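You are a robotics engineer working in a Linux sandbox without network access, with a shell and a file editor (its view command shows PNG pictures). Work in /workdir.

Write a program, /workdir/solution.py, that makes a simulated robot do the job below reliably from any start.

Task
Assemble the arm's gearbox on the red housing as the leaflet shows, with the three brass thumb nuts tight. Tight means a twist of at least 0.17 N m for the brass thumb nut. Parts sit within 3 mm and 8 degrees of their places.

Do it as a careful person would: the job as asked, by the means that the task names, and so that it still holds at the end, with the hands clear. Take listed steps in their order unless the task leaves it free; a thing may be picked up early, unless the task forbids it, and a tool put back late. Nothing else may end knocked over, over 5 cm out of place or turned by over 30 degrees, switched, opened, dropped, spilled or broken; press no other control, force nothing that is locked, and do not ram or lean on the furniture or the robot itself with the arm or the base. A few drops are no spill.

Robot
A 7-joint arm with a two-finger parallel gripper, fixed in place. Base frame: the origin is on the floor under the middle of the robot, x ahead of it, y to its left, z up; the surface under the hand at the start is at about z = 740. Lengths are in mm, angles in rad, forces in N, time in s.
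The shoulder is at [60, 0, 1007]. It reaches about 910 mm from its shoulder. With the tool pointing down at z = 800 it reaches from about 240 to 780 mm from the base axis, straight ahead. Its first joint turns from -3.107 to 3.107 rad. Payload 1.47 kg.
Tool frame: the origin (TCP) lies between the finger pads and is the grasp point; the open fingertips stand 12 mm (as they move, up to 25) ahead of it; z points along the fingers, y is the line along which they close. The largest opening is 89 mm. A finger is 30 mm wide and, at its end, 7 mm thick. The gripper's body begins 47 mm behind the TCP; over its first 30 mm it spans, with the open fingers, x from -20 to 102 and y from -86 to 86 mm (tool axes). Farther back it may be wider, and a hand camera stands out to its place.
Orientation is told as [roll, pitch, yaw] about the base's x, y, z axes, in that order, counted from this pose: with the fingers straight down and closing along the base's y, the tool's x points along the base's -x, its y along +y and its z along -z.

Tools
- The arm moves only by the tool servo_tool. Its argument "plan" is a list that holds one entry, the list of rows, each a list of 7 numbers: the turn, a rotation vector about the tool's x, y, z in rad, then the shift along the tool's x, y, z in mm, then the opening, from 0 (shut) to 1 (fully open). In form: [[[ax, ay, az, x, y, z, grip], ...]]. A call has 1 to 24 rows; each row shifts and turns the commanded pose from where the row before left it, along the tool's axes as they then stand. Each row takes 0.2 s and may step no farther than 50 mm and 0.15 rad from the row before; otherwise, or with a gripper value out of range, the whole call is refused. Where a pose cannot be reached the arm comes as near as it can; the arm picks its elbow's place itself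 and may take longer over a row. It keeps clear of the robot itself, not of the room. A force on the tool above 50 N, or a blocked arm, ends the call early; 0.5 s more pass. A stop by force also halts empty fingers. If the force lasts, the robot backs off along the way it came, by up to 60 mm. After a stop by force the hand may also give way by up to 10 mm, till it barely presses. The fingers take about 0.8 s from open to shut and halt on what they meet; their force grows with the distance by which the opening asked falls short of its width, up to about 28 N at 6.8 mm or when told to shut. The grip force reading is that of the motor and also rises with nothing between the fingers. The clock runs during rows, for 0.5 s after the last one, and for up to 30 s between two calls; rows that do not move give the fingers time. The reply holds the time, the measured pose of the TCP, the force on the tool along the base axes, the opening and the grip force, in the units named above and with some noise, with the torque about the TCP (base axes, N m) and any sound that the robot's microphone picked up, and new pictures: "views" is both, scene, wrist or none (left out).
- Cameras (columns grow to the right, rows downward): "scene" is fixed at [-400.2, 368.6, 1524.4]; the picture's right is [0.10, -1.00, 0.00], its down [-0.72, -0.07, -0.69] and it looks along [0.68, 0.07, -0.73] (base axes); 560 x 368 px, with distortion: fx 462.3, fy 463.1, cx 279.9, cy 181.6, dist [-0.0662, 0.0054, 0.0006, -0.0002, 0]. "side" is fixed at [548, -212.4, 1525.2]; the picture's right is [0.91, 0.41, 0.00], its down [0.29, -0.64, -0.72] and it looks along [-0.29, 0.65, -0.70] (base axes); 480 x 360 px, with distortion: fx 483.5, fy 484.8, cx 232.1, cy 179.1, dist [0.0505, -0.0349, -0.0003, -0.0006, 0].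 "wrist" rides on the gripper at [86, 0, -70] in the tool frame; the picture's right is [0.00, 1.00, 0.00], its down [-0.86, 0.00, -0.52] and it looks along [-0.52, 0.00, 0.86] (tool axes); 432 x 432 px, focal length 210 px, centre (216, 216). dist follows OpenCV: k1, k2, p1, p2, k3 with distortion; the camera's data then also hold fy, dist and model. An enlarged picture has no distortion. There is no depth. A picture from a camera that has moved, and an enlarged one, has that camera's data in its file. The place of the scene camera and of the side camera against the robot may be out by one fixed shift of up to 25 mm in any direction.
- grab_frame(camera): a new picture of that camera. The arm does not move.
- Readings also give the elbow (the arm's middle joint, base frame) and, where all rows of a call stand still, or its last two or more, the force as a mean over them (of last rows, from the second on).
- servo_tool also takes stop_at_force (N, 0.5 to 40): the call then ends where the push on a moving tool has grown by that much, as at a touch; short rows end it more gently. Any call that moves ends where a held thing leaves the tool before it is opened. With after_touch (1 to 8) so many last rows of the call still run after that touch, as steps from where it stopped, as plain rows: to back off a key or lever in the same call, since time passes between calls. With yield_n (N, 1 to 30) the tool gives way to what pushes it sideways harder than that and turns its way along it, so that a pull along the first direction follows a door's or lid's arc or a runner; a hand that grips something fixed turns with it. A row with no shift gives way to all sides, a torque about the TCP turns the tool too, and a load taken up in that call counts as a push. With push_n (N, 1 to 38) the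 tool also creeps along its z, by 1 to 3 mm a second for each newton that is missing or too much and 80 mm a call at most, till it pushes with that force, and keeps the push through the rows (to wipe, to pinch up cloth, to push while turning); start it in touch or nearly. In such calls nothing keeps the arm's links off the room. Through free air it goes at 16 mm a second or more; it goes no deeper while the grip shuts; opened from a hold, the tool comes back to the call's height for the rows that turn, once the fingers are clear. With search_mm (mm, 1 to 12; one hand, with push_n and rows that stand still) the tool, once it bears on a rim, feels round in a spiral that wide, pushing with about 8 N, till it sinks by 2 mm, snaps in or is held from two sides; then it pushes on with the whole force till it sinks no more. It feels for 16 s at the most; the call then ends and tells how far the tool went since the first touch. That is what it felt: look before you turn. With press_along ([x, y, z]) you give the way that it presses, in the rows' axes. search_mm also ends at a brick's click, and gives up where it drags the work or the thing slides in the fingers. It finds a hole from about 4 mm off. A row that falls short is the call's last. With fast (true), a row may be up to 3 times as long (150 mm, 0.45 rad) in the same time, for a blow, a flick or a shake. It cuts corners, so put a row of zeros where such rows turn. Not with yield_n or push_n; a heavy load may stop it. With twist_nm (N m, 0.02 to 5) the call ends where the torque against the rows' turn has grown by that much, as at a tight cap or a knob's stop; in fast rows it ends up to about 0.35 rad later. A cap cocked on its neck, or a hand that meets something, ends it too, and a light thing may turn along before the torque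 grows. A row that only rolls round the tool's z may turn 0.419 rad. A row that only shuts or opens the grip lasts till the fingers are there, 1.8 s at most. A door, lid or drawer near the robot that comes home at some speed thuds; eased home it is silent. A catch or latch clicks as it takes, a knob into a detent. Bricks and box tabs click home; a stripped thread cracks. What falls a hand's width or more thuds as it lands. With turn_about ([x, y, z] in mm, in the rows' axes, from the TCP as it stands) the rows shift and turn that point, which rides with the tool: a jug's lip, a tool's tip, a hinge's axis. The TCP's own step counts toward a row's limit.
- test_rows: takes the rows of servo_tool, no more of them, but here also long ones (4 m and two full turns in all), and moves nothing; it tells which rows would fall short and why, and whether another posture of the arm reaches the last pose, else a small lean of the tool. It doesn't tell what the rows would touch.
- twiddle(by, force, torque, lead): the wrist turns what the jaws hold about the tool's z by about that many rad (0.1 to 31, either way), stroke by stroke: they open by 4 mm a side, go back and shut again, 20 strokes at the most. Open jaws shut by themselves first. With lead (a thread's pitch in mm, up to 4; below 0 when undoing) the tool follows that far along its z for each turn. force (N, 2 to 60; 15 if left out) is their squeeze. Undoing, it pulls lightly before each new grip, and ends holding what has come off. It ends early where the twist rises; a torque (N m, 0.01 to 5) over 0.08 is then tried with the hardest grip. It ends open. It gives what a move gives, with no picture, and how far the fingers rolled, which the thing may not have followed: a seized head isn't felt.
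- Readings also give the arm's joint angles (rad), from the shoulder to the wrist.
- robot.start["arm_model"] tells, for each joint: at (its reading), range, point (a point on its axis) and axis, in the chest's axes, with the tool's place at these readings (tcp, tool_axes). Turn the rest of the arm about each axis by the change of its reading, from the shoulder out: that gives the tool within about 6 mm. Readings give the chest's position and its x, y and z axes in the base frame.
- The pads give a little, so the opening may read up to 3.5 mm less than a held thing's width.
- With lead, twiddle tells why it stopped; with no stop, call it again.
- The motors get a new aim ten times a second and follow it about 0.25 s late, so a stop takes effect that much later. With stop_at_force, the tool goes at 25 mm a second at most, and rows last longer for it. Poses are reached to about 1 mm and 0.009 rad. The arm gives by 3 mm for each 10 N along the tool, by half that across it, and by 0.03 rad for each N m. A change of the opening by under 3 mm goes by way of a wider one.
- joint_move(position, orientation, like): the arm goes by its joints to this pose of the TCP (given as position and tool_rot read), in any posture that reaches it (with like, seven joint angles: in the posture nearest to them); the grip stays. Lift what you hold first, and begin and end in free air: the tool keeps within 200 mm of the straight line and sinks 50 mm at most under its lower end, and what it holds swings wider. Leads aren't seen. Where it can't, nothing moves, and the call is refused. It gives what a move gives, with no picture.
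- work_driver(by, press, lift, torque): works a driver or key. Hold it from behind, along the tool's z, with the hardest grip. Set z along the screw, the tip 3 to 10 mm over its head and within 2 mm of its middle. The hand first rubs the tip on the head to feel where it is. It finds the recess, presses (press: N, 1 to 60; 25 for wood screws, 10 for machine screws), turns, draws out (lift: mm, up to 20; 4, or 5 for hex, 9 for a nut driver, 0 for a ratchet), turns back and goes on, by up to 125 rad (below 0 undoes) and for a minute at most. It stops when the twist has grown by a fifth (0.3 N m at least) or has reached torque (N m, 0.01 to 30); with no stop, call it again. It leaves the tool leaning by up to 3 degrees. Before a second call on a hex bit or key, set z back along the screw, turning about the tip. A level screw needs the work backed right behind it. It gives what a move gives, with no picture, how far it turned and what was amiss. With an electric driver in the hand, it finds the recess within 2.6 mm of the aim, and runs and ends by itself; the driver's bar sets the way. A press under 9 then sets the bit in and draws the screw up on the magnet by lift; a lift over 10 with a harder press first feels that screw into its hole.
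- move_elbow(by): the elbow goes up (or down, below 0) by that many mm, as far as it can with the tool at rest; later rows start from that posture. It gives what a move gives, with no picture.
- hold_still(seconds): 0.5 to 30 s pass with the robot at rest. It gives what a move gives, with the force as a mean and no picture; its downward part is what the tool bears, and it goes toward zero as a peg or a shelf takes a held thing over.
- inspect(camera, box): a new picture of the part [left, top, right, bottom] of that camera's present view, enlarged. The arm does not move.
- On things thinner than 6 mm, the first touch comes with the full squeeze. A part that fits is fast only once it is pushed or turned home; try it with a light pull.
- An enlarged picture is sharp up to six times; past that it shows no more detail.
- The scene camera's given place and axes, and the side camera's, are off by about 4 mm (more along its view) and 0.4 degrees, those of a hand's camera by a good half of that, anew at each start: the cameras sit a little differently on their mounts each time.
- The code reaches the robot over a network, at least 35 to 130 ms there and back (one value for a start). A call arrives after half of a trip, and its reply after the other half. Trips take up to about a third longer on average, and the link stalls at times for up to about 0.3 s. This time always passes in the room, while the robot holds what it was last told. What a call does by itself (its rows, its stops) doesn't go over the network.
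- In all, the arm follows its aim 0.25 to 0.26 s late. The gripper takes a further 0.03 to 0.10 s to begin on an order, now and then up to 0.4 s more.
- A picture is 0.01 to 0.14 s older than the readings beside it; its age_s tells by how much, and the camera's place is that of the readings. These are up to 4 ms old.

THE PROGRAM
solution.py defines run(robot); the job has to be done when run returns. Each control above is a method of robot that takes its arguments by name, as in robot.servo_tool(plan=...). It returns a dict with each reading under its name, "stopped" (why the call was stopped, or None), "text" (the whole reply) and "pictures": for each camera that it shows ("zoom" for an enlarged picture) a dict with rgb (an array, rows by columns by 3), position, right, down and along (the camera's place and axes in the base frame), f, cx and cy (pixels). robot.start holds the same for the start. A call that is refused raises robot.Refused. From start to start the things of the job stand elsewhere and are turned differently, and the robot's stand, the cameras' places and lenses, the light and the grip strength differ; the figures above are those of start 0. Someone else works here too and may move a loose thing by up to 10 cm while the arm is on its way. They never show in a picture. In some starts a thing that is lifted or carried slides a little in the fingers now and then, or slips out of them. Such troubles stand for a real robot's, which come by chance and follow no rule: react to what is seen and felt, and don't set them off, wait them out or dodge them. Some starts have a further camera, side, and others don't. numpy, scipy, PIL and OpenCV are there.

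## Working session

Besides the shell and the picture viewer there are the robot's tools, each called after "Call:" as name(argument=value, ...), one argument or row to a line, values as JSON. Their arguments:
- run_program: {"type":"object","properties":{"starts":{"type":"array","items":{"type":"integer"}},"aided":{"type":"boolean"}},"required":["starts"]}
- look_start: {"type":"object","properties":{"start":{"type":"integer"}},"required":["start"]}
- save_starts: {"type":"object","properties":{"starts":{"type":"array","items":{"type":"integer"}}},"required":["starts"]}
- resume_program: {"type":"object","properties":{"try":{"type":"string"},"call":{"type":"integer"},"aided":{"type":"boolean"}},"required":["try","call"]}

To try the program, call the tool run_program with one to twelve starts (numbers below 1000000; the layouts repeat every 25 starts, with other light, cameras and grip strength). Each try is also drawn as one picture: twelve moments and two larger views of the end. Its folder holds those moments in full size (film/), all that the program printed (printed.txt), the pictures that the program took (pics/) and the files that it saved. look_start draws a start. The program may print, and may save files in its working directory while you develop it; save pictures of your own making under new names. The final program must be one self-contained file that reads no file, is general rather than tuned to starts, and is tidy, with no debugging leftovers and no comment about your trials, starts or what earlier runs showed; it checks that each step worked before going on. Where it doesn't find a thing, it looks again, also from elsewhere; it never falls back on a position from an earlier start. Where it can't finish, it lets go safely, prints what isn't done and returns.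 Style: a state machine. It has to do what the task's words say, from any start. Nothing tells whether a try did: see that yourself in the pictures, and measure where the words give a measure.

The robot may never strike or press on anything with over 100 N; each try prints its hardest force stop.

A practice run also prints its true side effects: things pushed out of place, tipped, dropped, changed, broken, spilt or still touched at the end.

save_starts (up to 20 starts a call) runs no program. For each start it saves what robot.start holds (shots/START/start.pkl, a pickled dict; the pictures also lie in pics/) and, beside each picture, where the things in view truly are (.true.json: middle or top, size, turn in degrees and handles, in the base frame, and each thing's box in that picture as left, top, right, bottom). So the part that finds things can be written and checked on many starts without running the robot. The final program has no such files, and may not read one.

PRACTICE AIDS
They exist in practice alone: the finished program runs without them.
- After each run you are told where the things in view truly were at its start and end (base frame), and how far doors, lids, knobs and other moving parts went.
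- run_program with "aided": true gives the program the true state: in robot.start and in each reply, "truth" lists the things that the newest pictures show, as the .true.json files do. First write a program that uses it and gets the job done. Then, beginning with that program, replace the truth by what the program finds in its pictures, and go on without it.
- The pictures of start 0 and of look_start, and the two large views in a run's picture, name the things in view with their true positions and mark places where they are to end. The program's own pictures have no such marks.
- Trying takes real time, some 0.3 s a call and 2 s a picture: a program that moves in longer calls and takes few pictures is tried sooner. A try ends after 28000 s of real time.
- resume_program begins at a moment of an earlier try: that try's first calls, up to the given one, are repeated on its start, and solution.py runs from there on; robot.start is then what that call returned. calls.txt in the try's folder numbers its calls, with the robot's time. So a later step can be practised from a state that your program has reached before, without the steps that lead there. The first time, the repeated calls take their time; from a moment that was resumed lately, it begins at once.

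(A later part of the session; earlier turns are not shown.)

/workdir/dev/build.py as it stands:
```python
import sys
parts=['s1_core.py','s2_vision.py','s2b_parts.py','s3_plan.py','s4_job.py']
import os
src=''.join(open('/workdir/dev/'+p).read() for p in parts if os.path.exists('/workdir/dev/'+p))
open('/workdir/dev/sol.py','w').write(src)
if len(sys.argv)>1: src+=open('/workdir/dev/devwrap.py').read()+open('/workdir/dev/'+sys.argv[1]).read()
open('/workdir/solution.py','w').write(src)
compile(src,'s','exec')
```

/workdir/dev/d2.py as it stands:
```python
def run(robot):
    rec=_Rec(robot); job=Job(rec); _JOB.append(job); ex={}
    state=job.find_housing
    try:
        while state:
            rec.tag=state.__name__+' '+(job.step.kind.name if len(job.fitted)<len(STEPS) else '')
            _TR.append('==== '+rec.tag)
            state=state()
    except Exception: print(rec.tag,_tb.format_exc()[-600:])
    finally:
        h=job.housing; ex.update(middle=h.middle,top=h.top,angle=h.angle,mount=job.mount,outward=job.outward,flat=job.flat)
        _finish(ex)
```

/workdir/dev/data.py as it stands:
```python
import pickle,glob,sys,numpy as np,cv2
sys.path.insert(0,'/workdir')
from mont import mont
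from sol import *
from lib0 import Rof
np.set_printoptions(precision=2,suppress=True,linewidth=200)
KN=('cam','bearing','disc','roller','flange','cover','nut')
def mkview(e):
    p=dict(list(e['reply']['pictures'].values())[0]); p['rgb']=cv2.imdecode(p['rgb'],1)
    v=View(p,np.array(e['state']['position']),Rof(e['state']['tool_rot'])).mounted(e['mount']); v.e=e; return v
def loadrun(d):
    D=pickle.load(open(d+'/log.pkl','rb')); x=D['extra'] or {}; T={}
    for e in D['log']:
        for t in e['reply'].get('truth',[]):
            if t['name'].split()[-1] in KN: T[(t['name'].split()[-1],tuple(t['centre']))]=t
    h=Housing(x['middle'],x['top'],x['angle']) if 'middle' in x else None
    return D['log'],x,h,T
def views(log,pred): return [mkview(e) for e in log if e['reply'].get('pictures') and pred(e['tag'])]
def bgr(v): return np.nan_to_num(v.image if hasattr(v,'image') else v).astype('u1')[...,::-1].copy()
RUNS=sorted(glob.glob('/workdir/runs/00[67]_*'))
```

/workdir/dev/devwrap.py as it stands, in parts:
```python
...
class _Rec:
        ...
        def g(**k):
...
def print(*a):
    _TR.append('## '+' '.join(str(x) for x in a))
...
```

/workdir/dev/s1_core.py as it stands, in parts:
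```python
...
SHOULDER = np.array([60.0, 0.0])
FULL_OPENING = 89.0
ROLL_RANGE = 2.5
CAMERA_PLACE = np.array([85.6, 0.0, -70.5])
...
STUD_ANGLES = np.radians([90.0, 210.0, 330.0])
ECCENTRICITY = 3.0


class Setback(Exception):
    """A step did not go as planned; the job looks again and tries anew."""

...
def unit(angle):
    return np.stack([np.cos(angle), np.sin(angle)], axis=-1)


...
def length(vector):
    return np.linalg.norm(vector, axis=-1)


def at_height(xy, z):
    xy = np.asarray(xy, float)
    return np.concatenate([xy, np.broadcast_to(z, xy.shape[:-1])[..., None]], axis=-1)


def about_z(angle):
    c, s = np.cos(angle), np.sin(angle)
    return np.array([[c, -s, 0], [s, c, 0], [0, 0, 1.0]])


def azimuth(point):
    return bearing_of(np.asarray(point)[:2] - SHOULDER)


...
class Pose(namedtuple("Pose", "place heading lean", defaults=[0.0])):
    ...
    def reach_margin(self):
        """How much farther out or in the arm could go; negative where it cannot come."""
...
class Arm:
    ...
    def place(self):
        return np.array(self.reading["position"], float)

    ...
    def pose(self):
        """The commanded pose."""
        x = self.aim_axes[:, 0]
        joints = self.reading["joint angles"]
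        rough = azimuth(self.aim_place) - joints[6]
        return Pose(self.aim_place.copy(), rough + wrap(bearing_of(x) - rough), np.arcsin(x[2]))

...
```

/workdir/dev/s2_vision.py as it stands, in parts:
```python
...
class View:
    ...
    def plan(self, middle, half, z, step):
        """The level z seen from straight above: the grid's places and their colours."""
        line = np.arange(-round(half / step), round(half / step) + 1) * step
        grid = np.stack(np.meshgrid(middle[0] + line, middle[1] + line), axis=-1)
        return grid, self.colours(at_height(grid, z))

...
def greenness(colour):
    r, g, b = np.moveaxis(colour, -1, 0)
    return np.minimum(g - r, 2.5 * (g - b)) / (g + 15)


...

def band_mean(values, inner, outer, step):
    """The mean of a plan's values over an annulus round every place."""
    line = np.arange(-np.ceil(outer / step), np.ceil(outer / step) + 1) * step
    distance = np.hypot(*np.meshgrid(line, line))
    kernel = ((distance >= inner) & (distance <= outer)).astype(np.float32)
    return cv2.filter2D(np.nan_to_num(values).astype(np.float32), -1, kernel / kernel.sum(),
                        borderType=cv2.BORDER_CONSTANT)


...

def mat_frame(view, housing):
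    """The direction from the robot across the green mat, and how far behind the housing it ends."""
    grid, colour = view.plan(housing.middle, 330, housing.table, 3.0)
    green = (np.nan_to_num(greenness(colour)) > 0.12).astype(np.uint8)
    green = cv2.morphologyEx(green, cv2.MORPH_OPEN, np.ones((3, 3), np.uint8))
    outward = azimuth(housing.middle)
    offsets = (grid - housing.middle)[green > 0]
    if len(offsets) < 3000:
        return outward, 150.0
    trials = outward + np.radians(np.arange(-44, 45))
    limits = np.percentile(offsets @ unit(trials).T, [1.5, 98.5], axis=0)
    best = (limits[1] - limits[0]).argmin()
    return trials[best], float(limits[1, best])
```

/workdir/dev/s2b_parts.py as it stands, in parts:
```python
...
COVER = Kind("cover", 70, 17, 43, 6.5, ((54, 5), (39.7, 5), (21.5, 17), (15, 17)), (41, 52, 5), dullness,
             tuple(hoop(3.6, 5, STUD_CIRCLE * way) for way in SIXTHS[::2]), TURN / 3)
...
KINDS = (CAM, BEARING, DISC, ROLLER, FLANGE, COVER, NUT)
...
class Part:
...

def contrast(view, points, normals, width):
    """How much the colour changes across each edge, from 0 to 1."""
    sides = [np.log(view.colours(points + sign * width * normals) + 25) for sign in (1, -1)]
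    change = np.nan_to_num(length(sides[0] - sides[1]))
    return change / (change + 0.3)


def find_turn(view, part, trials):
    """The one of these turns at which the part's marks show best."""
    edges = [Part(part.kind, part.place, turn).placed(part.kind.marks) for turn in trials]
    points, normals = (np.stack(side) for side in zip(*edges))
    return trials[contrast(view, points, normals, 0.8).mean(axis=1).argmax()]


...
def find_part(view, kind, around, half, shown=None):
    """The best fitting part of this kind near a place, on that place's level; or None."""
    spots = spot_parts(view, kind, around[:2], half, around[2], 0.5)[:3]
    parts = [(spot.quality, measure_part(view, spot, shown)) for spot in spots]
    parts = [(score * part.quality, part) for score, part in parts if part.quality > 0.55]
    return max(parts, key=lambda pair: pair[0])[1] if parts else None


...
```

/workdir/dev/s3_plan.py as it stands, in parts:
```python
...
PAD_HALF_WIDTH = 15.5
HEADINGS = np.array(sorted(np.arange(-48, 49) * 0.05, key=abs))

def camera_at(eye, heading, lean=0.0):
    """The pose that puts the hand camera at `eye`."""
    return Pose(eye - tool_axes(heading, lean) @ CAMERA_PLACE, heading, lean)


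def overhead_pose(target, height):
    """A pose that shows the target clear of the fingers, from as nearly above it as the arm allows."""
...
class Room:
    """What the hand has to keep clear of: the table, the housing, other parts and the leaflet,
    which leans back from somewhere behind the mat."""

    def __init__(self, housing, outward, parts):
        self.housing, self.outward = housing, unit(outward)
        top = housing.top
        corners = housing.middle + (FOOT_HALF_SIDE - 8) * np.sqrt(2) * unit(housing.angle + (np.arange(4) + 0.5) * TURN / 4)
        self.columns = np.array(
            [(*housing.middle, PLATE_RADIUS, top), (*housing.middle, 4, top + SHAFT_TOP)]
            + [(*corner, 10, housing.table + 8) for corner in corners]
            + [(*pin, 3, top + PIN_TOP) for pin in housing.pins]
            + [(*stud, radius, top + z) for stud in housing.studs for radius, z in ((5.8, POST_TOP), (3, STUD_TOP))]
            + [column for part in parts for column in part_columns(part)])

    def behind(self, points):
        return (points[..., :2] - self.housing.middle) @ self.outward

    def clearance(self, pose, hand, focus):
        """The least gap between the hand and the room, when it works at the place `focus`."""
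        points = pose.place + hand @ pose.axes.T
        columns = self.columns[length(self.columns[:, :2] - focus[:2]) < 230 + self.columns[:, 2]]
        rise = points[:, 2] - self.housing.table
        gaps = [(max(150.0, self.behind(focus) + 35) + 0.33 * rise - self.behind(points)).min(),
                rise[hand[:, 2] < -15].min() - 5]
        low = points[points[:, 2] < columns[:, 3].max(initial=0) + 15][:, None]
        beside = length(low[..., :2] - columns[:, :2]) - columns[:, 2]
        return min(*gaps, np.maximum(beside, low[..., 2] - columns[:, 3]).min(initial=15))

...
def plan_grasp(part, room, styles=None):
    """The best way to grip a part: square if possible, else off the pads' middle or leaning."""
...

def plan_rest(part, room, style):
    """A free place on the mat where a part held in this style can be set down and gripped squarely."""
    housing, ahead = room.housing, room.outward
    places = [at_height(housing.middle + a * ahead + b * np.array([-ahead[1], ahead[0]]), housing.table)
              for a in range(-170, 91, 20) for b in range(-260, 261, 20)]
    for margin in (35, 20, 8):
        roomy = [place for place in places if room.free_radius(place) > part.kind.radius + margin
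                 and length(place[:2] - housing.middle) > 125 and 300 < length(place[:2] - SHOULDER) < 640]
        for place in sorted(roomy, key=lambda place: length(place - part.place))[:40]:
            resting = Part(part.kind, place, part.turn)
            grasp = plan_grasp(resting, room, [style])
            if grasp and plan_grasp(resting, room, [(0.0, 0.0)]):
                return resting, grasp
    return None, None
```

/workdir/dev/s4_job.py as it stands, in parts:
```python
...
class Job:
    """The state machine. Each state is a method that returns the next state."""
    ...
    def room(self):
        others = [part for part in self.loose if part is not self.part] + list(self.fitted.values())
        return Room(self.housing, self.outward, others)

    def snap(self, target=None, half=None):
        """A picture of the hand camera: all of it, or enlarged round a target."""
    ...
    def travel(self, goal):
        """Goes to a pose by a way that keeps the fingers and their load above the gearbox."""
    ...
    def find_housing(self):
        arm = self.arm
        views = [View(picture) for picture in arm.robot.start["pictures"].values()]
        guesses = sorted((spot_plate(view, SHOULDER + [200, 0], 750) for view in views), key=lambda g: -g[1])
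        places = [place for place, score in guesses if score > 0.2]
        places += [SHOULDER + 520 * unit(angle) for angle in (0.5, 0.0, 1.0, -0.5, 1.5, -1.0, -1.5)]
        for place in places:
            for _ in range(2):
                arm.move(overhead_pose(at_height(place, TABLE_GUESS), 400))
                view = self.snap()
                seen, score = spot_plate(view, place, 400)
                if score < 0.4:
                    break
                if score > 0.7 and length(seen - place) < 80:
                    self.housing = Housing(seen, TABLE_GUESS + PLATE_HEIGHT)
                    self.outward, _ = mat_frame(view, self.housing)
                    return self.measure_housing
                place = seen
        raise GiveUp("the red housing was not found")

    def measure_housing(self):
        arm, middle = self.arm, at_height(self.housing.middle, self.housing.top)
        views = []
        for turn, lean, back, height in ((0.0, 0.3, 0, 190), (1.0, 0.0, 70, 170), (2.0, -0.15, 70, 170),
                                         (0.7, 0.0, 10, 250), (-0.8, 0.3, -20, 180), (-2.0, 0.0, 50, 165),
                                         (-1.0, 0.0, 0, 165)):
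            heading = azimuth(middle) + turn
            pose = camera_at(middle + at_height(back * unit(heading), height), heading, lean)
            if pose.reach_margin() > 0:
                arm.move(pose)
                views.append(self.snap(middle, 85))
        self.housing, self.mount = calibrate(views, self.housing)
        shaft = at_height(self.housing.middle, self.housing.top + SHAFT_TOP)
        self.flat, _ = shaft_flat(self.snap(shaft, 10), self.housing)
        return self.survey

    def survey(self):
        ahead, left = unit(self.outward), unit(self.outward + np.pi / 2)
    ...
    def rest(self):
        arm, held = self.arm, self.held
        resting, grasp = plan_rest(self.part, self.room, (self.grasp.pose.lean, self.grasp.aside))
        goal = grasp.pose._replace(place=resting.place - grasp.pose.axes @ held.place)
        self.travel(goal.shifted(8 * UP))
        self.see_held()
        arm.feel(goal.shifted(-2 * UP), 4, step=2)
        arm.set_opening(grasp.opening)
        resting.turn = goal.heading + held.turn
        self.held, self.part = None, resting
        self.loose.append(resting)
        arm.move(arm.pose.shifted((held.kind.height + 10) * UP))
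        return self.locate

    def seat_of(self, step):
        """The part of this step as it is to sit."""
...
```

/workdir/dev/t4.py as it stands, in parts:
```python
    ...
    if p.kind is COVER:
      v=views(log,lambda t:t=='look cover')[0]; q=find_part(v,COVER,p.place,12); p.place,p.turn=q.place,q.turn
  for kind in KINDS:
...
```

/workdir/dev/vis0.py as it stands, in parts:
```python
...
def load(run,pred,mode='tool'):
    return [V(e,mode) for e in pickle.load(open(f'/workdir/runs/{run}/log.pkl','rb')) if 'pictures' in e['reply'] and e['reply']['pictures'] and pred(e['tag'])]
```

View /tmp/a.png

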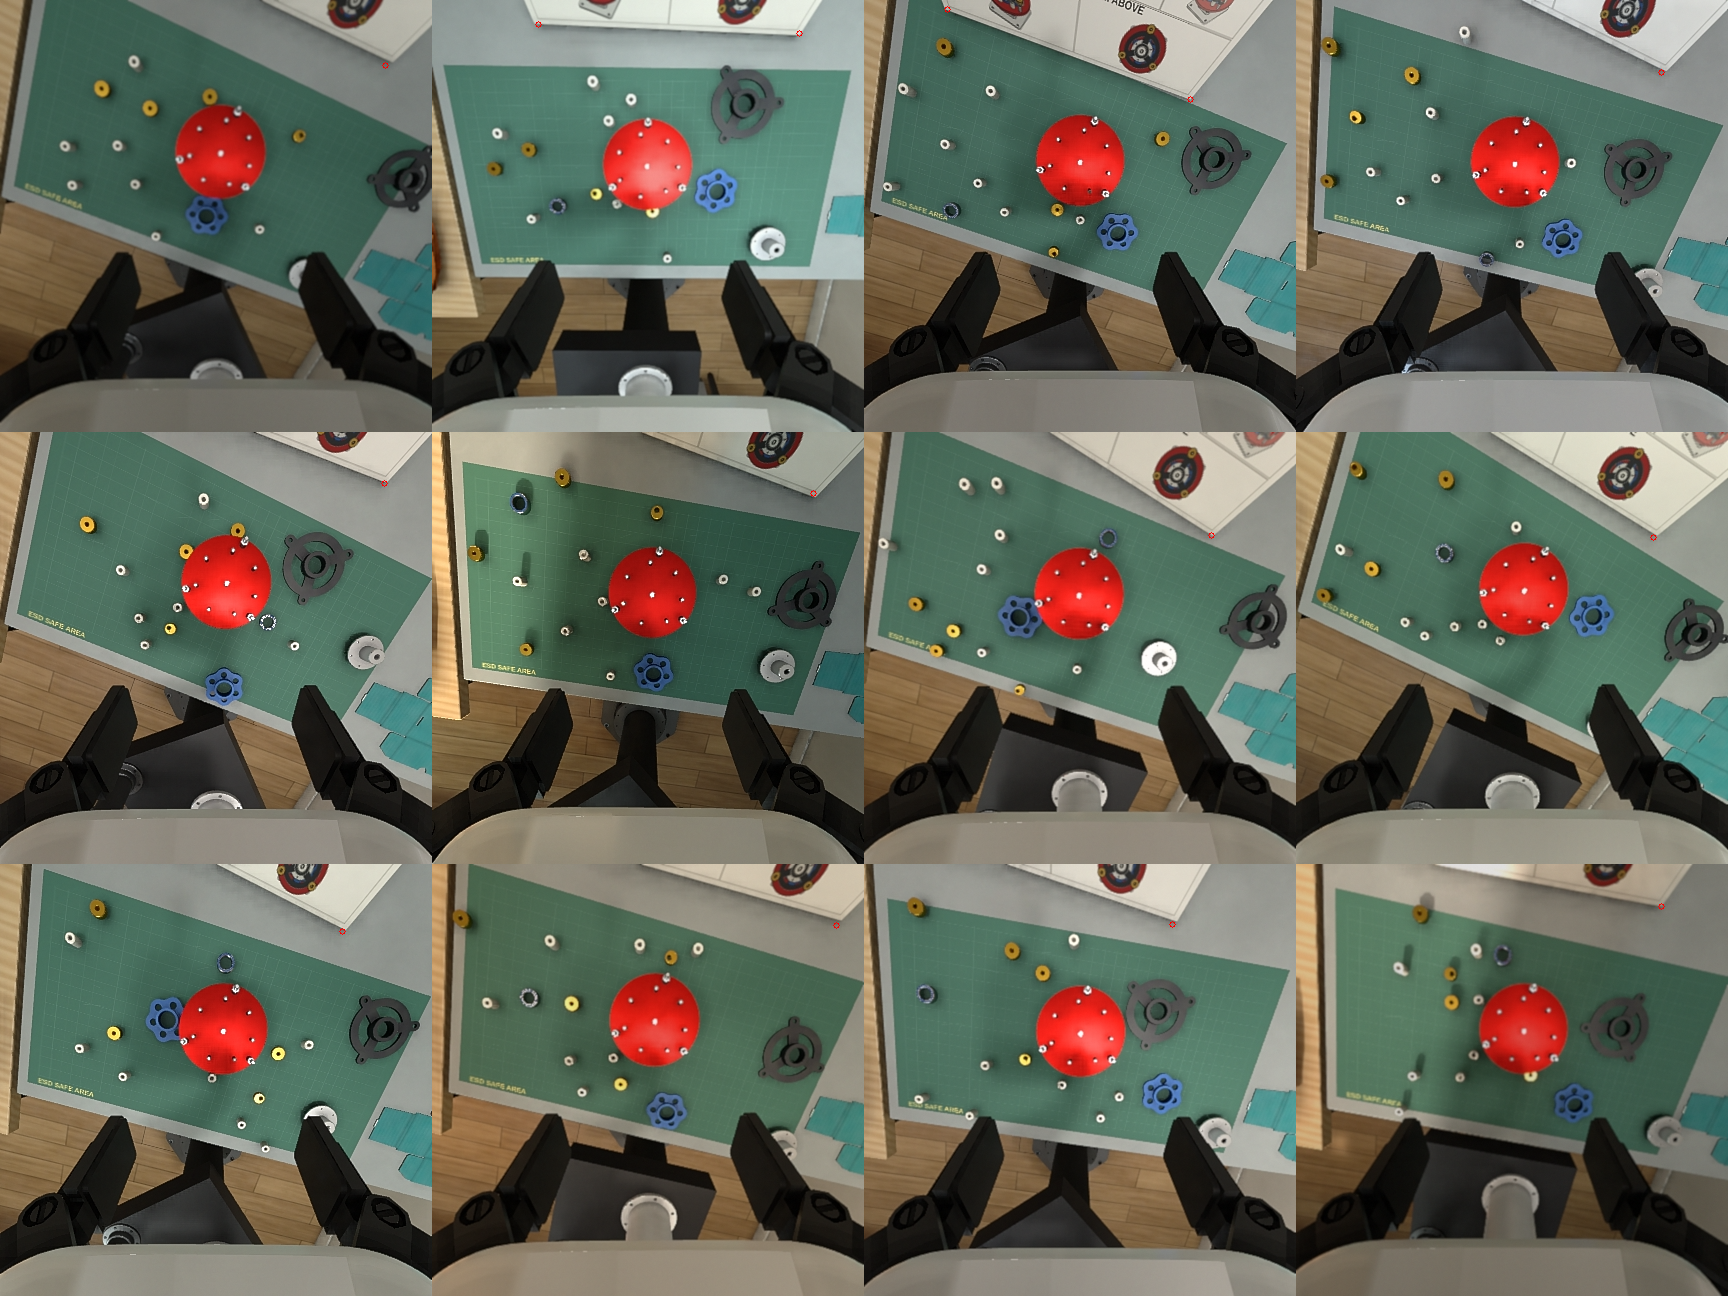

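```bash
cd /workdir/dev && python3 - <<'E'
import pickle
S=pickle.load(open('/workdir/shots/0/start.pkl','rb'))
print(S['arm_model'])
E
cat kin.py; ls /workdir/runs/005_start0 /workdir/runs/005_start0/film; cat /workdir/runs/004_start0/printed.txt | head -60
```

```text
{'at': [1.47498, -0.2906, 0.00506, 2.02493, 0.0014, 1.40726, -1.6619], 'range': [[-3.05433, 3.05433], [-2.02458, 2.05949], [-3.05433, 3.05433], [-0.05236, 3.15905], [-3.05433, 3.05433], [-1.65806, 3.10669], [-3.05433, 3.05433]], 'point': [[60.0, 0.0, 0.0], [60.0, 0.0, 0.0], [52.0, -83.6, 280.7], [56.5, -33.5, 295.8], [88.4, 315.6, 316.5], [88.4, 315.6, 316.5], [95.3, 391.3, 219.5]], 'axis': [[0.0, 0.0, 1.0], [-0.9954, 0.0957, 0.0], [-0.0274, -0.2853, 0.9581], [-0.9959, 0.0909, -0.0014], [0.0899, 0.9826, -0.1628], [-0.9958, 0.0911, -0.0001], [0.0001, 0.0001, -1.0]], 'slides': [False, False, False, False, False, False, False], 'tcp': [95.3, 391.3, 69.7], 'tool_axes': [[-1.0, 0.0001, -0.0001], [0.0001, 1.0, 0.0001], [0.0001, 0.0001, -1.0]]}
import numpy as np,pickle
from scipy.spatial.transform import Rotation as Rot
s=pickle.load(open('/workdir/shots/0/start.pkl','rb')); M=s['arm_model']
def fk(q):
    R=np.eye(3);t=np.zeros(3)
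    for a,p,ax,qq in zip(M['at'],M['point'],M['axis'],q):
        ax=np.array(ax);Q=Rot.from_rotvec(ax/np.linalg.norm(ax)*(qq-a)).as_matrix(); p=np.array(p)
        t=t+R@(p-Q@p); R=R@Q
    return R@M['tcp']+t+[0,0,1007],R@np.array(M['tool_axes']).T
if __name__=='__main__':
    from scipy.optimize import least_squares
    print(fk([0]*7))
    for z in (767,800,850,885,930,1000):
      out=[]
      for tilt in (0,.1,.2,.3,.45,.6):
        best=0
        for r in range(600,950,5):
            def f(x):
                p,R=fk([0,x[0],0,x[1],0,x[2],0]); return [p[0]-60-r,p[2]-z,300*(R[0,2]-np.sin(tilt))]
            s_=least_squares(f,[.9,1.0,1.0]); 
            if s_.cost>.1: break
            best=r
        out.append(best)
      print(z,out)
/workdir/runs/005_start0:
calls.txt
film
film.png
log.pkl
pics
printed.txt
solution.py

/workdir/runs/005_start0/film:
00_0s.png
01_11s.png
02_16s.png
03_27s.png
04_33s.png
05_44s.png
06_49s.png
07_60s.png
08_67s.png
09_69s.png
10_70s.png
11_76s.png
H 3.7 [353.3, 478.3, 891.1] [-0.002, 0.002, 0.0] F [-0.2, 0.0, -0.1] T [0.0, 0.04, 0.03] w 89.0 0.1 j [1.21, 0.382, -0.215, 1.773, 0.096, 0.997, -2.185] None
H 5.0 [270.3, 480.7, 889.2] [0.0, 0.0, 0.0] F [0.1, 0.3, -0.2] T [0.03, -0.02, 0.01] w 89.0 0.2 j [1.304, 0.265, -0.155, 1.943, 0.051, 0.937, -2.019] None
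H 6.6 [328.2, 481.2, 998.6] [0.002, 0.0, 0.0] F [0.9, -0.2, -0.2] T [-0.01, 0.04, -0.02] w 89.0 0.0 j [1.206, 0.258, -0.166, 1.628, 0.045, 1.258, -2.11] None
H 8.3 [182.8, 477.8, 986.2] [0.0, -0.002, 0.0] F [-0.3, -0.3, -0.1] T [0.0, 0.02, 0.01] w 89.0 0.0 j [1.344, 0.066, -0.024, 1.908, 0.0, 1.168, -1.822] None
H 11.4 [270.7, 420.8, 865.0] [0.0, 0.302, -1.501] F [-0.4, 0.1, 0.5] T [0.02, -0.03, 0.01] w 89.0 0.0 j [1.18, 0.021, -0.105, 2.423, 0.367, 0.469, -0.876] None
H 13.1 [268.6, 463.4, 908.2] [-0.003, -0.201, -1.502] F [-0.3, 0.6, -0.8] T [0.01, -0.03, 0.02] w 89.0 0.1 j [1.257, 0.323, -0.082, 1.775, -0.065, 1.229, -0.435] None
H 14.7 [271.9, 393.7, 999.5] [0.002, -0.002, -1.496] F [-0.8, -1.0, 0.4] T [-0.02, 0.0, -0.01] w 89.0 0.1 j [1.183, -0.094, -0.101, 2.051, -0.012, 1.185, -0.559] None
H 17.8 [182.1, 467.4, 889.1] [-0.001, 0.003, -3.0] F [0.4, -0.2, -1.2] T [-0.01, 0.01, -0.02] w 89.0 0.0 j [1.265, 0.134, 0.051, 2.115, -0.012, 0.888, 1.183] None
H 19.1 [263.7, 479.0, 888.4] [-0.003, -0.003, -3.0] F [0.2, -0.6, -0.2] T [0.02, 0.02, 0.0] w 89.0 0.1 j [1.232, 0.251, -0.07, 1.96, 0.028, 0.929, 1.007] None
H 20.6 [244.7, 476.8, 913.6] [0.0, 0.3, -3.002] F [-0.9, -0.8, -0.1] T [-0.07, 0.02, -0.03] w 89.0 0.1 j [1.374, 0.119, -0.08, 2.105, -0.361, 0.827, 1.388] None
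H 23.8 [271.9, 433.0, 936.0] [0.001, 0.0, -1.501] F [-0.1, 0.6, 0.0] T [-0.03, -0.03, 0.01] w 89.0 0.1 j [1.161, 0.072, -0.045, 2.049, 0.003, 1.019, -0.527] None
H 26.9 [211.3, 479.0, 920.4] [0.0, -0.3, 0.007] F [-0.1, 0.1, 1.6] T [-0.04, -0.02, 0.0] w 89.0 0.0 j [1.23, 0.119, 0.15, 2.07, -0.391, 0.932, -1.538] None
H 28.8 [293.0, 494.8, 921.8] [0.0, 0.004, 0.499] F [0.0, 0.0, 0.8] T [0.02, 0.03, 0.04] w 89.0 0.1 j [1.087, 0.298, 0.049, 1.792, -0.014, 1.054, -2.499] None
cam 33.5 [473.6, 512.0, 850.5] [0.002, -0.002, 0.702] F [-0.3, -0.6, 0.1] T [0.02, -0.03, 0.01] w 89.0 0.1 j [0.887, 0.764, 0.005, 1.272, -0.002, 1.103, -2.951] None
cam 36.6 [440.8, 418.7, 848.8] [-0.002, 0.002, -0.808] F [0.9, 0.3, 0.3] T [0.02, 0.01, -0.02] w 89.0 0.2 j [1.072, 0.464, -0.274, 1.792, 0.157, 0.909, -1.606] None
disc 43.6 [264.0, 442.1, 859.4] [-0.005, 0.005, 0.698] F [-0.4, 0.0, -0.4] T [0.01, 0.03, -0.02] w 89.0 0.1 j [1.107, 0.197, 0.033, 2.124, -0.014, 0.826, -2.691] None
disc 46.6 [205.3, 384.7, 833.3] [0.009, 0.004, -0.796] F [-0.5, -0.5, -0.8] T [-0.07, 0.03, 0.0] w 89.0 0.0 j [1.187, 0.021, 0.023, 2.447, 0.0, 0.665, -1.136] None
disc 49.7 [179.9, 362.9, 853.0] [0.003, -0.004, -2.3] F [-0.4, 0.6, 0.0] T [0.0, 0.0, -0.04] w 89.0 0.1 j [1.14, -0.106, 0.113, 2.517, 0.014, 0.735, 0.4] None
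flange 59.1 [403.3, 256.6, 851.6] [0.002, 0.0, 0.7] F [-0.6, -0.3, -0.7] T [0.01, -0.02, 0.01] w 89.0 0.0 j [2.452, -0.164, -1.803, 2.354, -0.232, 0.761, -3.026] None
flange 60.7 [310.2, 175.7, 843.6] [-0.003, -0.002, 0.698] F [0.2, -0.2, -0.2] T [0.02, 0.01, -0.04] w 89.0 0.1 j [1.511, -0.564, -0.953, 2.752, -0.627, 0.845, -2.754] None
flange 63.7 [364.7, 168.6, 842.6] [-0.002, 0.002, -0.798] F [0.2, -0.2, 0.5] T [0.02, -0.05, -0.01] w 89.0 0.0 j [1.319, -0.281, -0.836, 2.637, -0.314, 0.723, -1.6] None
flange 66.9 [247.0, 286.8, 845.9] [-0.004, -0.401, -0.803] F [0.3, -0.8, 0.5] T [0.01, -0.02, -0.05] w 89.0 0.1 j [1.506, -0.098, -0.312, 2.527, -0.49, 0.948, -0.803] None
cover 74.7 [619.8, 358.0, 840.5] [-0.004, 0.002, 0.703] F [-0.3, -0.1, -0.2] T [-0.06, -0.03, 0.0] w 89.0 0.1 j [3.061, -1.401, -1.587, 1.147, -1.412, 1.628, -2.773] None
cover 76.1 [534.1, 284.3, 825.4] [0.002, 0.0, 0.698] F [-0.5, 0.2, -0.3] T [0.01, -0.06, 0.0] w 89.0 0.1 j [2.637, -1.393, -1.541, 1.773, -1.389, 1.562, -2.569] None
cover 79.2 [590.0, 279.3, 824.3] [0.002, -0.004, -0.801] F [0.1, -0.1, 0.2] T [0.02, 0.0, 0.02] w 89.0 0.1 j [2.726, -1.333, -1.634, 1.562, -1.337, 1.513, -1.21] None
bear 85.1 [489.3, 422.9, 930.4] [-0.002, -0.004, 0.697] F [0.3, -0.1, -0.2] T [-0.01, -0.02, -0.03] w 89.0 0.0 j [3.065, -1.101, -1.628, 1.428, -1.101, 1.583, -2.498] None
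Traceback (most recent call last):
  File "solution.py", line 64, in run
    for yaw,dist,el,tilt in vs: look(a,P,yaw,dist,el,nm,[h],tilt)
                                ~~~~^^^^^^^^^^^^^^^^^^^^^^^^^^^^^
  File "solution.py", line 51, in look
    for h in halves: a.zoom('wrist',pic,P,h,tag+'z%d'%h)
                     ~~~~~~^^^^^^^^^^^^^^^^^^^^^^^^^^^^^
  File "solution.py", line 39, in zoom
    return s.call('inspect',tag,camera=cam,box=[int(max(0,u-h)),int(max(0,v-h)),int(min(W,u+h)),int(min(H,v+h))])
           ~~~~~~^^^^^^^^^^^^^^^^^^^^^^^^^^^^^^^^^^^^^^^^^^^^^^^^^^^^^^^^^^^^^^^^^^^^^^^^^^^^^^^^^^^^^^^^^^^^^^^^
  File "solution.py", line 11, in call
    r=getattr(s.r,name)(**k)
Refused: 555 is not a number from 0 to 432
```

```bash
cd /workdir/dev && python3 - <<'E'
s=open('s1_core.py').read()
s=s.replace("ROLL_RANGE = 2.5","ROLL_RANGE = 2.9")
s=s.replace("ECCENTRICITY = 3.0\n","ECCENTRICITY = 3.0\n\n# The leaflet stands behind the housing, on a card that leans back.\nLEAFLET_HALF_WIDTH, LEAFLET_HEIGHT, LEAFLET_SLOPE = 210.0, 265.0, 0.364\n")
open('s1_core.py','w').write(s)
s=open('s2b_parts.py').read()
old=s[s.index("def contrast"):s.index("def find_turn")]
s=s.replace(old,'')
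open('s2b_parts.py','w').write(s)
s=open('s2_vision.py').read()
s=s.replace("def band_mean",old+"def band_mean")
old=s[s.index("def mat_frame"):]
new='''def mat_direction(view, housing):
    """The direction from the robot across the green mat."""
    grid, colour = view.plan(housing.middle, 330, housing.table, 3.0)
    green = (np.nan_to_num(greenness(colour)) > 0.12).astype(np.uint8)
    offsets = (grid - housing.middle)[cv2.morphologyEx(green, cv2.MORPH_OPEN, np.ones((3, 3), np.uint8)) > 0]
    if len(offsets) < 3000:
        return azimuth(housing.middle)
    trials = azimuth(housing.middle) + np.radians(np.arange(-44, 45))
    return trials[np.ptp(np.percentile(offsets @ unit(trials).T, [1.5, 98.5], axis=0), axis=0).argmin()]


class Leaflet(namedtuple("Leaflet", "foot facing half_width")):
    """The middle of its lower edge, and the direction from its front to its back."""

    def gap(self, points):
        back, side, rise = np.moveaxis((points - self.foot) @ about_z(self.facing), -1, 0)
        return np.maximum.reduce([LEAFLET_SLOPE * rise - back, np.abs(side) - self.half_width, rise - LEAFLET_HEIGHT])


def find_leaflet(view, housing, outward):
    """Fits the outline of the leaflet's face to a view. Where it does not fit, the leaflet is
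    taken to fill the whole space behind the mat."""
    across, up = np.linspace(-0.95, 0.95, 12) * LEAFLET_HALF_WIDTH, np.linspace(0.05, 0.95, 8) * LEAFLET_HEIGHT
    slant = np.array([LEAFLET_SLOPE, 0, 1])
    points = np.array([[0, y, 0] + z * slant for z in (0, LEAFLET_HEIGHT) for y in across]
                      + [[0, y, 0] + z * slant for y in (-LEAFLET_HALF_WIDTH, LEAFLET_HALF_WIDTH) for z in up])
    normals = np.array([slant] * 24 + [[0, 1, 0]] * 16)
    places = np.stack(np.meshgrid(np.arange(130, 290, 3.0), np.arange(-130, 131, 4.0), 0), axis=-1).reshape(-1, 3)
    feet = at_height(housing.middle, housing.table) + places @ about_z(outward).T
    facings = outward + np.radians(np.arange(-14, 14.1, 1.0))
    scores = np.array([contrast(view, feet[:, None] + points @ about_z(facing).T, normals @ about_z(facing).T, 4.0)
                       .mean(axis=1) for facing in facings])
    facing, foot = np.unravel_index(scores.argmax(), scores.shape)
    print("leaflet", places[foot], np.degrees(facings[facing] - outward), scores.max())
    if scores.max() < 0.3:
        return Leaflet(at_height(housing.middle + 150 * unit(outward), housing.table), outward, 280.0)
    return Leaflet(feet[foot], facings[facing], LEAFLET_HALF_WIDTH)
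'''
s=s.replace(old,new)
open('s2_vision.py','w').write(s)
s=open('s3_plan.py').read()
s=s.replace("np.arange(-48, 49) * 0.05","np.arange(-56, 57) * 0.05")
s=s.replace('''the housing, other parts and the leaflet,
    which leans back from somewhere behind the mat."""

    def __init__(self, housing, outward, parts):
        self.housing, self.outward = housing, unit(outward)''','''the housing, the leaflet and the parts."""

    def __init__(self, housing, leaflet, parts):
        self.housing, self.leaflet = housing, leaflet''')
s=s.replace('''    def behind(self, points):
        return (points[..., :2] - self.housing.middle) @ self.outward

''','')
s=s.replace('''        rise = points[:, 2] - self.housing.table
        gaps = [(max(150.0, self.behind(focus) + 35) + 0.33 * rise - self.behind(points)).min(),
                rise[hand[:, 2] < -15].min() - 5]
''','''        gaps = [self.leaflet.gap(points).min() - 5, points[hand[:, 2] < -15, 2].min() - self.housing.table - 5]
''')
s=s.replace('''def plan_rest(part, room, style):''','''def plan_rest(part, room, outward, style):''').replace('''    housing, ahead = room.housing, room.outward
    places = [at_height(housing.middle + a * ahead + b * np.array([-ahead[1], ahead[0]]), housing.table)
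              for a in range(-170, 91, 20)''','''    housing = room.housing
    places = [at_height(housing.middle, housing.table) + about_z(outward) @ [a, b, 0]
              for a in range(-130, 71, 20)''')
open('s3_plan.py','w').write(s)
s=open('s4_job.py').read()
s=s.replace("self.outward, _ = mat_frame(view, self.housing)","self.outward = mat_direction(view, self.housing)").replace("Room(self.housing, self.outward, others)","Room(self.housing, self.leaflet, others)")
s=s.replace("plan_rest(self.part, self.room, (","plan_rest(self.part, self.room, self.outward, (")
s=s.replace('''        return self.survey

    def survey''','''        return self.measure_leaflet

    def measure_leaflet(self):
        eye = at_height(self.housing.middle - 90 * unit(self.outward), self.housing.table + 330)
        self.travel(camera_at(eye, self.outward, 1.1))
        self.leaflet = find_leaflet(self.snap(), self.housing, self.outward)
        return self.survey

    def survey''')
open('s4_job.py','w').write(s)
E
python3 build.py d2.py; cat > t3.py <<'E'
from data import *
import time
K={k.name:k for k in KINDS}
for d in RUNS:
  log,x,h,T=loadrun(d); P=[Part(K[k],at_height(c[:2],h.table),np.radians(t['yaw']-30)) for (k,c),t in T.items()]
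  L=[t for e in log for t in e['reply'].get('truth',[]) if t['name']=='leaflet'][0]; f=np.radians(L['yaw']+90)
  leaf=Leaflet(at_height(L['centre'][:2]-96.5*unit(f),740),f,210)
  for p in P:
    if p.kind is COVER:
      v=views(log,lambda t:t=='look cover')[0]; q=find_part(v,COVER,p.place,12); p.place,p.turn=q.place,q.turn
  out=[]; t0=time.time(); job=Job.__new__(Job); job.housing=h; job.fitted={}; job.flat=x['flat']
  for kind in KINDS:
    for p in [p for p in P if p.kind is kind]:
      P.remove(p); room=Room(h,leaf,P+list(job.fitted.values())); g=plan_grasp(p,room)
      if g is None: out.append((kind.name,'NONE',int(length(p.place[:2]-h.middle)),int(length(p.place[:2]-SHOULDER))))
      elif not g.square:
        r,g2=plan_rest(p,room,x['outward'],(g.pose.lean,g.aside)); out.append((kind.name,g.pose.lean,round(g.aside),round(g.pose.heading-azimuth(p.place),1),int(length(p.place[:2]-h.middle)),int(length(p.place[:2]-SHOULDER)),r is not None))
      job.fitted[len(job.fitted)]=job.seat_of(job.step)
  print(d[-2:],round(time.time()-t0,1),str(out).replace('np.float64',''), round(camera_at(at_height(h.middle-90*unit(x['outward']),1070),x['outward'],1.1).reach_margin()))
E
python3 t3.py
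```

```text
25 1.9 [('bearing', 0.65, -11, (0.0), 333, 824, True), ('nut', 0.0, -9, (0.3), 94, 615, True)] 79
26 4.2 [('cam', 0.0, 5, (1.3), 106, 476, True), ('roller', 0.0, -9, (2.2), 87, 453, True), ('nut', 'NONE', 82, 436)] 45
27 1.4 [('roller', 0.0, 5, (0.0), 186, 699, True), ('roller', 0.35, -8, (0.0), 314, 745, True), ('nut', 0.0, -5, (2.5), 96, 484, True), ('nut', 0.5, -10, (0.0), 282, 779, True)] 123
28 0.8 [('roller', 0.35, -8, (0.0), 211, 755, True), ('nut', 0.2, -3, (0.0), 220, 715, True), ('nut', 0.5, -10, (0.0), 348, 794, True)] 98
29 7.2 [('roller', 0.5, -10, (-0.5), 280, 775, True), ('nut', 'NONE', 86, 580), ('nut', 'NONE', 89, 610)] 78
30 2.1 [('cam', 'NONE', 133, 775), ('bearing', 0.65, -11, (0.0), 265, 817, True), ('roller', 0.2, -3, (0.0), 238, 703, True), ('roller', 0.2, -3, (0.4), 134, 716, True), ('cover', 0.0, 5, (0.0), 285, 696, True), ('nut', 0.35, -8, (0.0), 316, 773, True), ('nut', 0.65, -11, (0.0), 233, 836, True)] 175
10 0.4 [] 5
31 0.4 [] 36
32 1.2 [('roller', 0.2, -3, (0.0), 284, 737, True), ('roller', 0.0, 5, (-0.1), 88, 467, True), ('nut', 0.35, -8, (0.0), 273, 765, True)] 96
33 0.7 [('cam', 0.0, 5, (2.7), 109, 536, True)] -28
34 1.3 [('bearing', 0.2, -3, (0.0), 275, 710, True), ('roller', 0.2, -3, (0.1), 145, 737, True), ('nut', 0.2, -3, (0.0), 173, 733, True), ('nut', 0.65, -11, (0.0), 323, 827, True)] 126
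36 3.9 [('nut', 'NONE', 83, 291)] -93
```

```bash
cd /workdir/runs/005_start0 && cat calls.txt | cut -c1-150 | head -50; ls pics | head -40; ls /workdir/dev; cat solution.py | tail -40
```

```text
1 2.0 s servo_tool
2 4.2 s servo_tool
3 4.9 s servo_tool
4 5.0 s grab_frame
5 5.0 s inspect
6 5.8 s servo_tool
7 5.9 s grab_frame
8 6.0 s inspect
9 7.0 s servo_tool
10 7.0 s grab_frame
11 7.0 s inspect
12 9.2 s servo_tool
13 10.8 s servo_tool
14 10.9 s grab_frame
15 10.9 s inspect
16 12.5 s servo_tool
17 12.5 s grab_frame
18 12.6 s inspect
19 14.3 s servo_tool
20 14.3 s grab_frame
21 14.4 s inspect
22 16.3 s servo_tool
23 18.0 s servo_tool
24 18.1 s grab_frame
25 18.1 s inspect
26 19.5 s servo_tool
27 19.5 s grab_frame
28 19.6 s inspect
29 21.3 s servo_tool
30 21.3 s grab_frame
31 21.4 s inspect
32 23.5 s servo_tool
33 25.5 s servo_tool
34 27.1 s servo_tool
35 28.0 s servo_tool
36 29.2 s servo_tool
37 30.8 s servo_tool
38 31.9 s servo_tool
39 32.9 s servo_tool
40 34.0 s servo_tool
41 36.9 s servo_tool
42 38.2 s servo_tool
43 39.6 s servo_tool
44 40.5 s servo_tool
45 42.4 s servo_tool
46 43.6 s servo_tool
47 44.3 s servo_tool
48 45.0 s servo_tool
49 45.8 s servo_tool
50 46.6 s servo_tool
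000_scene.json
000_scene.png
000_side.json
000_side.png
000_wrist.json
000_wrist.png
004_wrist.json
004_wrist.png
005_zoom.json
005_zoom.png
008_wrist.json
008_wrist.png
009_zoom.json
009_zoom.png
011_wrist.json
011_wrist.png
012_zoom.json
012_zoom.png
016_wrist.json
016_wrist.png
017_zoom.json
017_zoom.png
019_wrist.json
019_wrist.png
020_zoom.json
020_zoom.png
022_wrist.json
022_wrist.png
023_zoom.json
023_zoom.png
027_wrist.json
027_wrist.png
028_zoom.json
028_zoom.png
030_wrist.json
030_wrist.png
031_zoom.json
031_zoom.png
033_wrist.json
033_wrist.png
an1.py
an2.py
an3.py
an4.py
an5.py
an6.py
an7.py
build.py
cal_cam.npy
cal_mix.npy
cal_tool.npy
d1.py
d2.py
data.py
devwrap.py
e1.py
e2.py
e3.py
kin.py
lib0.py
s1_core.py
s2_vision.py
s2b_parts.py
s3_plan.py
s4_job.py
sol.py
t1.py
t2.py
t3.py
t4.py
v1.py
v2.py
v3.py
v4.py
v5.py
vis0.py
    t=C-R@np.array([85.6,0,-70.5])
    assert t[2]>790,t
    a.move(t,rpy=[0,tilt,yaw],step=45); a.show(tag)
    pic=a.call('grab_frame',tag,camera='wrist')['pictures']['wrist']
    for h in halves: a.zoom('wrist',pic,P,h,tag+'z%d'%h)
def run(robot):
    a=A(robot); H=np.array([267.2,479.4,810])
    try:
        a.move([200,480,1000],0.0)
        for nm,P,h in [('bear',[218,809,752],22),('nut',[128,652,754],18),('roll',[26,596,755],18)]:
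            a.move([P[0]-30,P[1]-60,930],0.3)
            for yaw,dist,el,tilt in [(0.3,150,0,0),(0.3,170,0.7,0),(0.3,200,1.15,-0.5)]:
                if nm=='bear' and el==0: el=.3
                look(a,P,yaw,dist,el,nm,[h],tilt)
        a.move([100,500,930],0.0)
        a.move([267,479.5,930],0.0); a.setgrip(0)
        for nm,xy,z in [('shaft',[267.2,479.4],860),('plate',[267,479.5-22],860),('stud',[267.2-61*np.cos(0.26),479.4+61*np.sin(0.26)],880)]:
            a.move([*xy,900],0.0);a.move([*xy,z],0.0)
            a.move([*xy,800],0.0,step=4,stop_at_force=3); a.show('touch '+nm)
            a.move([*xy,900],0.0)
        for ax in (4,5):
          for i in range(12):
            row=[0,0,0,0,0,0,0]; row[ax-1]=0.25 if i<8 else -0.25
            a.call('servo_tool',plan=[[row]]); a.show('fine')
        a.move([150,450,950],-0.5)
        r=a.call('move_elbow',by=100); a.show('elbow'); print(r['text'])
        # face the scene camera
        C=robot.start['pictures']['scene']['position']; P=np.array([100,430,1000.])
        d=P-C; yaw=np.arctan2(d[1],d[0]); el=np.arctan2(-d[2],np.hypot(d[0],d[1]))
        a.move(P,rpy=[0,el,yaw]); a.show('face')
        for g in (1,.55,.3,0):
            a.setgrip(g); a.show('g')
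            pic=a.call('grab_frame','G',camera='scene')['pictures']['scene']
            a.zoom('scene',pic,a.pose()[0]-50*a.pose()[1][:,2],95,'Gz')
        a.setgrip(.3)
        R=a.pose()[1]@Rot.from_euler('z',np.pi/2).as_matrix()
        a.move(P,rpy=Rot.from_matrix(R@R0).as_euler('xyz')); a.show('side')
        a.zoom('scene',pic,a.pose()[0]-50*a.pose()[1][:,2],95,'Gz')
        a.zoom('scene',pic,a.pose()[0]-120*a.pose()[1][:,2],160,'Gz')
    finally: save()
```

```bash
cd /workdir/dev && python3 - <<'E'
s=open('s2_vision.py').read()
s=s.replace("np.linspace(0.05, 0.95, 8) * LEAFLET_HEIGHT","np.linspace(5, 90, 6)")
s=s.replace('''[[0, y, 0] + z * slant for z in (0, LEAFLET_HEIGHT) for y in across]''','''[[0, y, 0] for y in across]''').replace("[slant] * 24 + [[0, 1, 0]] * 16","[[1, 0, 0]] * 12 + [[0, 1, 0]] * 12")
s=s.replace("Fits the outline of the leaflet's face to a view.","Fits the leaflet's lower edge and sides to a view.")
open('s2_vision.py','w').write(s)
s=open('s4_job.py').read()
s=s.replace('''        eye = at_height(self.housing.middle - 90 * unit(self.outward), self.housing.table + 330)
        self.travel(camera_at(eye, self.outward, 1.1))
''','''        self.travel(overhead_pose(at_height(self.housing.middle + 130 * unit(self.outward), self.housing.table), 420))
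''')
open('s4_job.py','w').write(s)
E
python3 build.py d2.py
```

```text
(no output)
```

Call:
run_program(
  starts=[31],
  aided=true,
)

```text
start 31: the program ran to its end; ended at 796 s after 315 calls; force stops 0; side effects: none; picture: runs/008_start31/film.png
truly, at the start (base frame, mm): brass cam middle [520.0, 522.0, 746.0], turned -114.0 degrees; ball bearing middle [472.0, 350.0, 746.0], turned 104.0 degrees; lobed disc middle [499.0, 66.0, 749.0], turned -26.0 degrees; roller middle [366.0, 281.0, 750.0], turned 119.0 degrees; roller middle [324.0, 323.0, 750.0], turned 114.0 degrees; roller middle [563.0, 258.0, 750.0], turned 105.0 degrees; roller middle [331.0, 364.0, 750.0], turned 180.0 degrees; roller middle [381.0, 195.0, 750.0], turned 34.0 degrees; roller middle [393.0, 238.0, 750.0], turned 16.0 degrees; roller middle [396.0, 504.0, 750.0], turned 95.0 degrees; output flange middle [320.0, -74.0, 764.0], turned -16.0 degrees; spoked cover middle [555.0, -126.0, 748.0], turned 78.0 degrees; brass thumb nut middle [389.0, 451.0, 747.0], turned 38.0 degrees; brass thumb nut middle [306.0, 513.0, 747.0], turned -87.0 degrees; brass thumb nut middle [573.0, 390.0, 747.0], turned -141.0 degrees
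truly, at the end (base frame, mm): brass cam middle [478.0, 197.0, 804.0], turned -90.0 degrees; ball bearing middle [478.0, 197.0, 804.0], turned 89.0 degrees; lobed disc middle [478.0, 197.0, 807.0], turned -29.0 degrees; roller middle [498.0, 242.0, 808.0], turned 129.0 degrees; roller middle [458.0, 242.0, 808.0], turned 18.0 degrees; roller middle [523.0, 211.0, 808.0], turned 28.0 degrees; roller middle [433.0, 210.0, 808.0], turned 144.0 degrees; roller middle [514.0, 172.0, 808.0], turned -160.0 degrees; roller middle [478.0, 154.0, 808.0], turned -80.0 degrees; roller middle [442.0, 172.0, 808.0], turned 119.0 degrees; output flange middle [478.0, 201.0, 824.0], turned 31.0 degrees; spoked cover middle [474.0, 193.0, 829.0], turned 150.0 degrees; brass thumb nut middle [447.0, 253.0, 836.0], turned 40.0 degrees; brass thumb nut middle [447.0, 147.0, 833.0], turned 38.0 degrees; brass thumb nut middle [539.0, 200.0, 836.0], turned -136.0 degrees; leaflet middle [761.0, 251.0, 873.0], turned -90.0 degrees
truly, parts that move: teal mailer left inner wall turns from 90 (shut) to 0 (open) degrees: -0 at the start, -0 to -0 on the way, -0 at the end; teal mailer left lid wing turns from 90 (shut) to 0 (open) degrees: 0 at the start, 0 to 0 on the way, 0 at the end
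```

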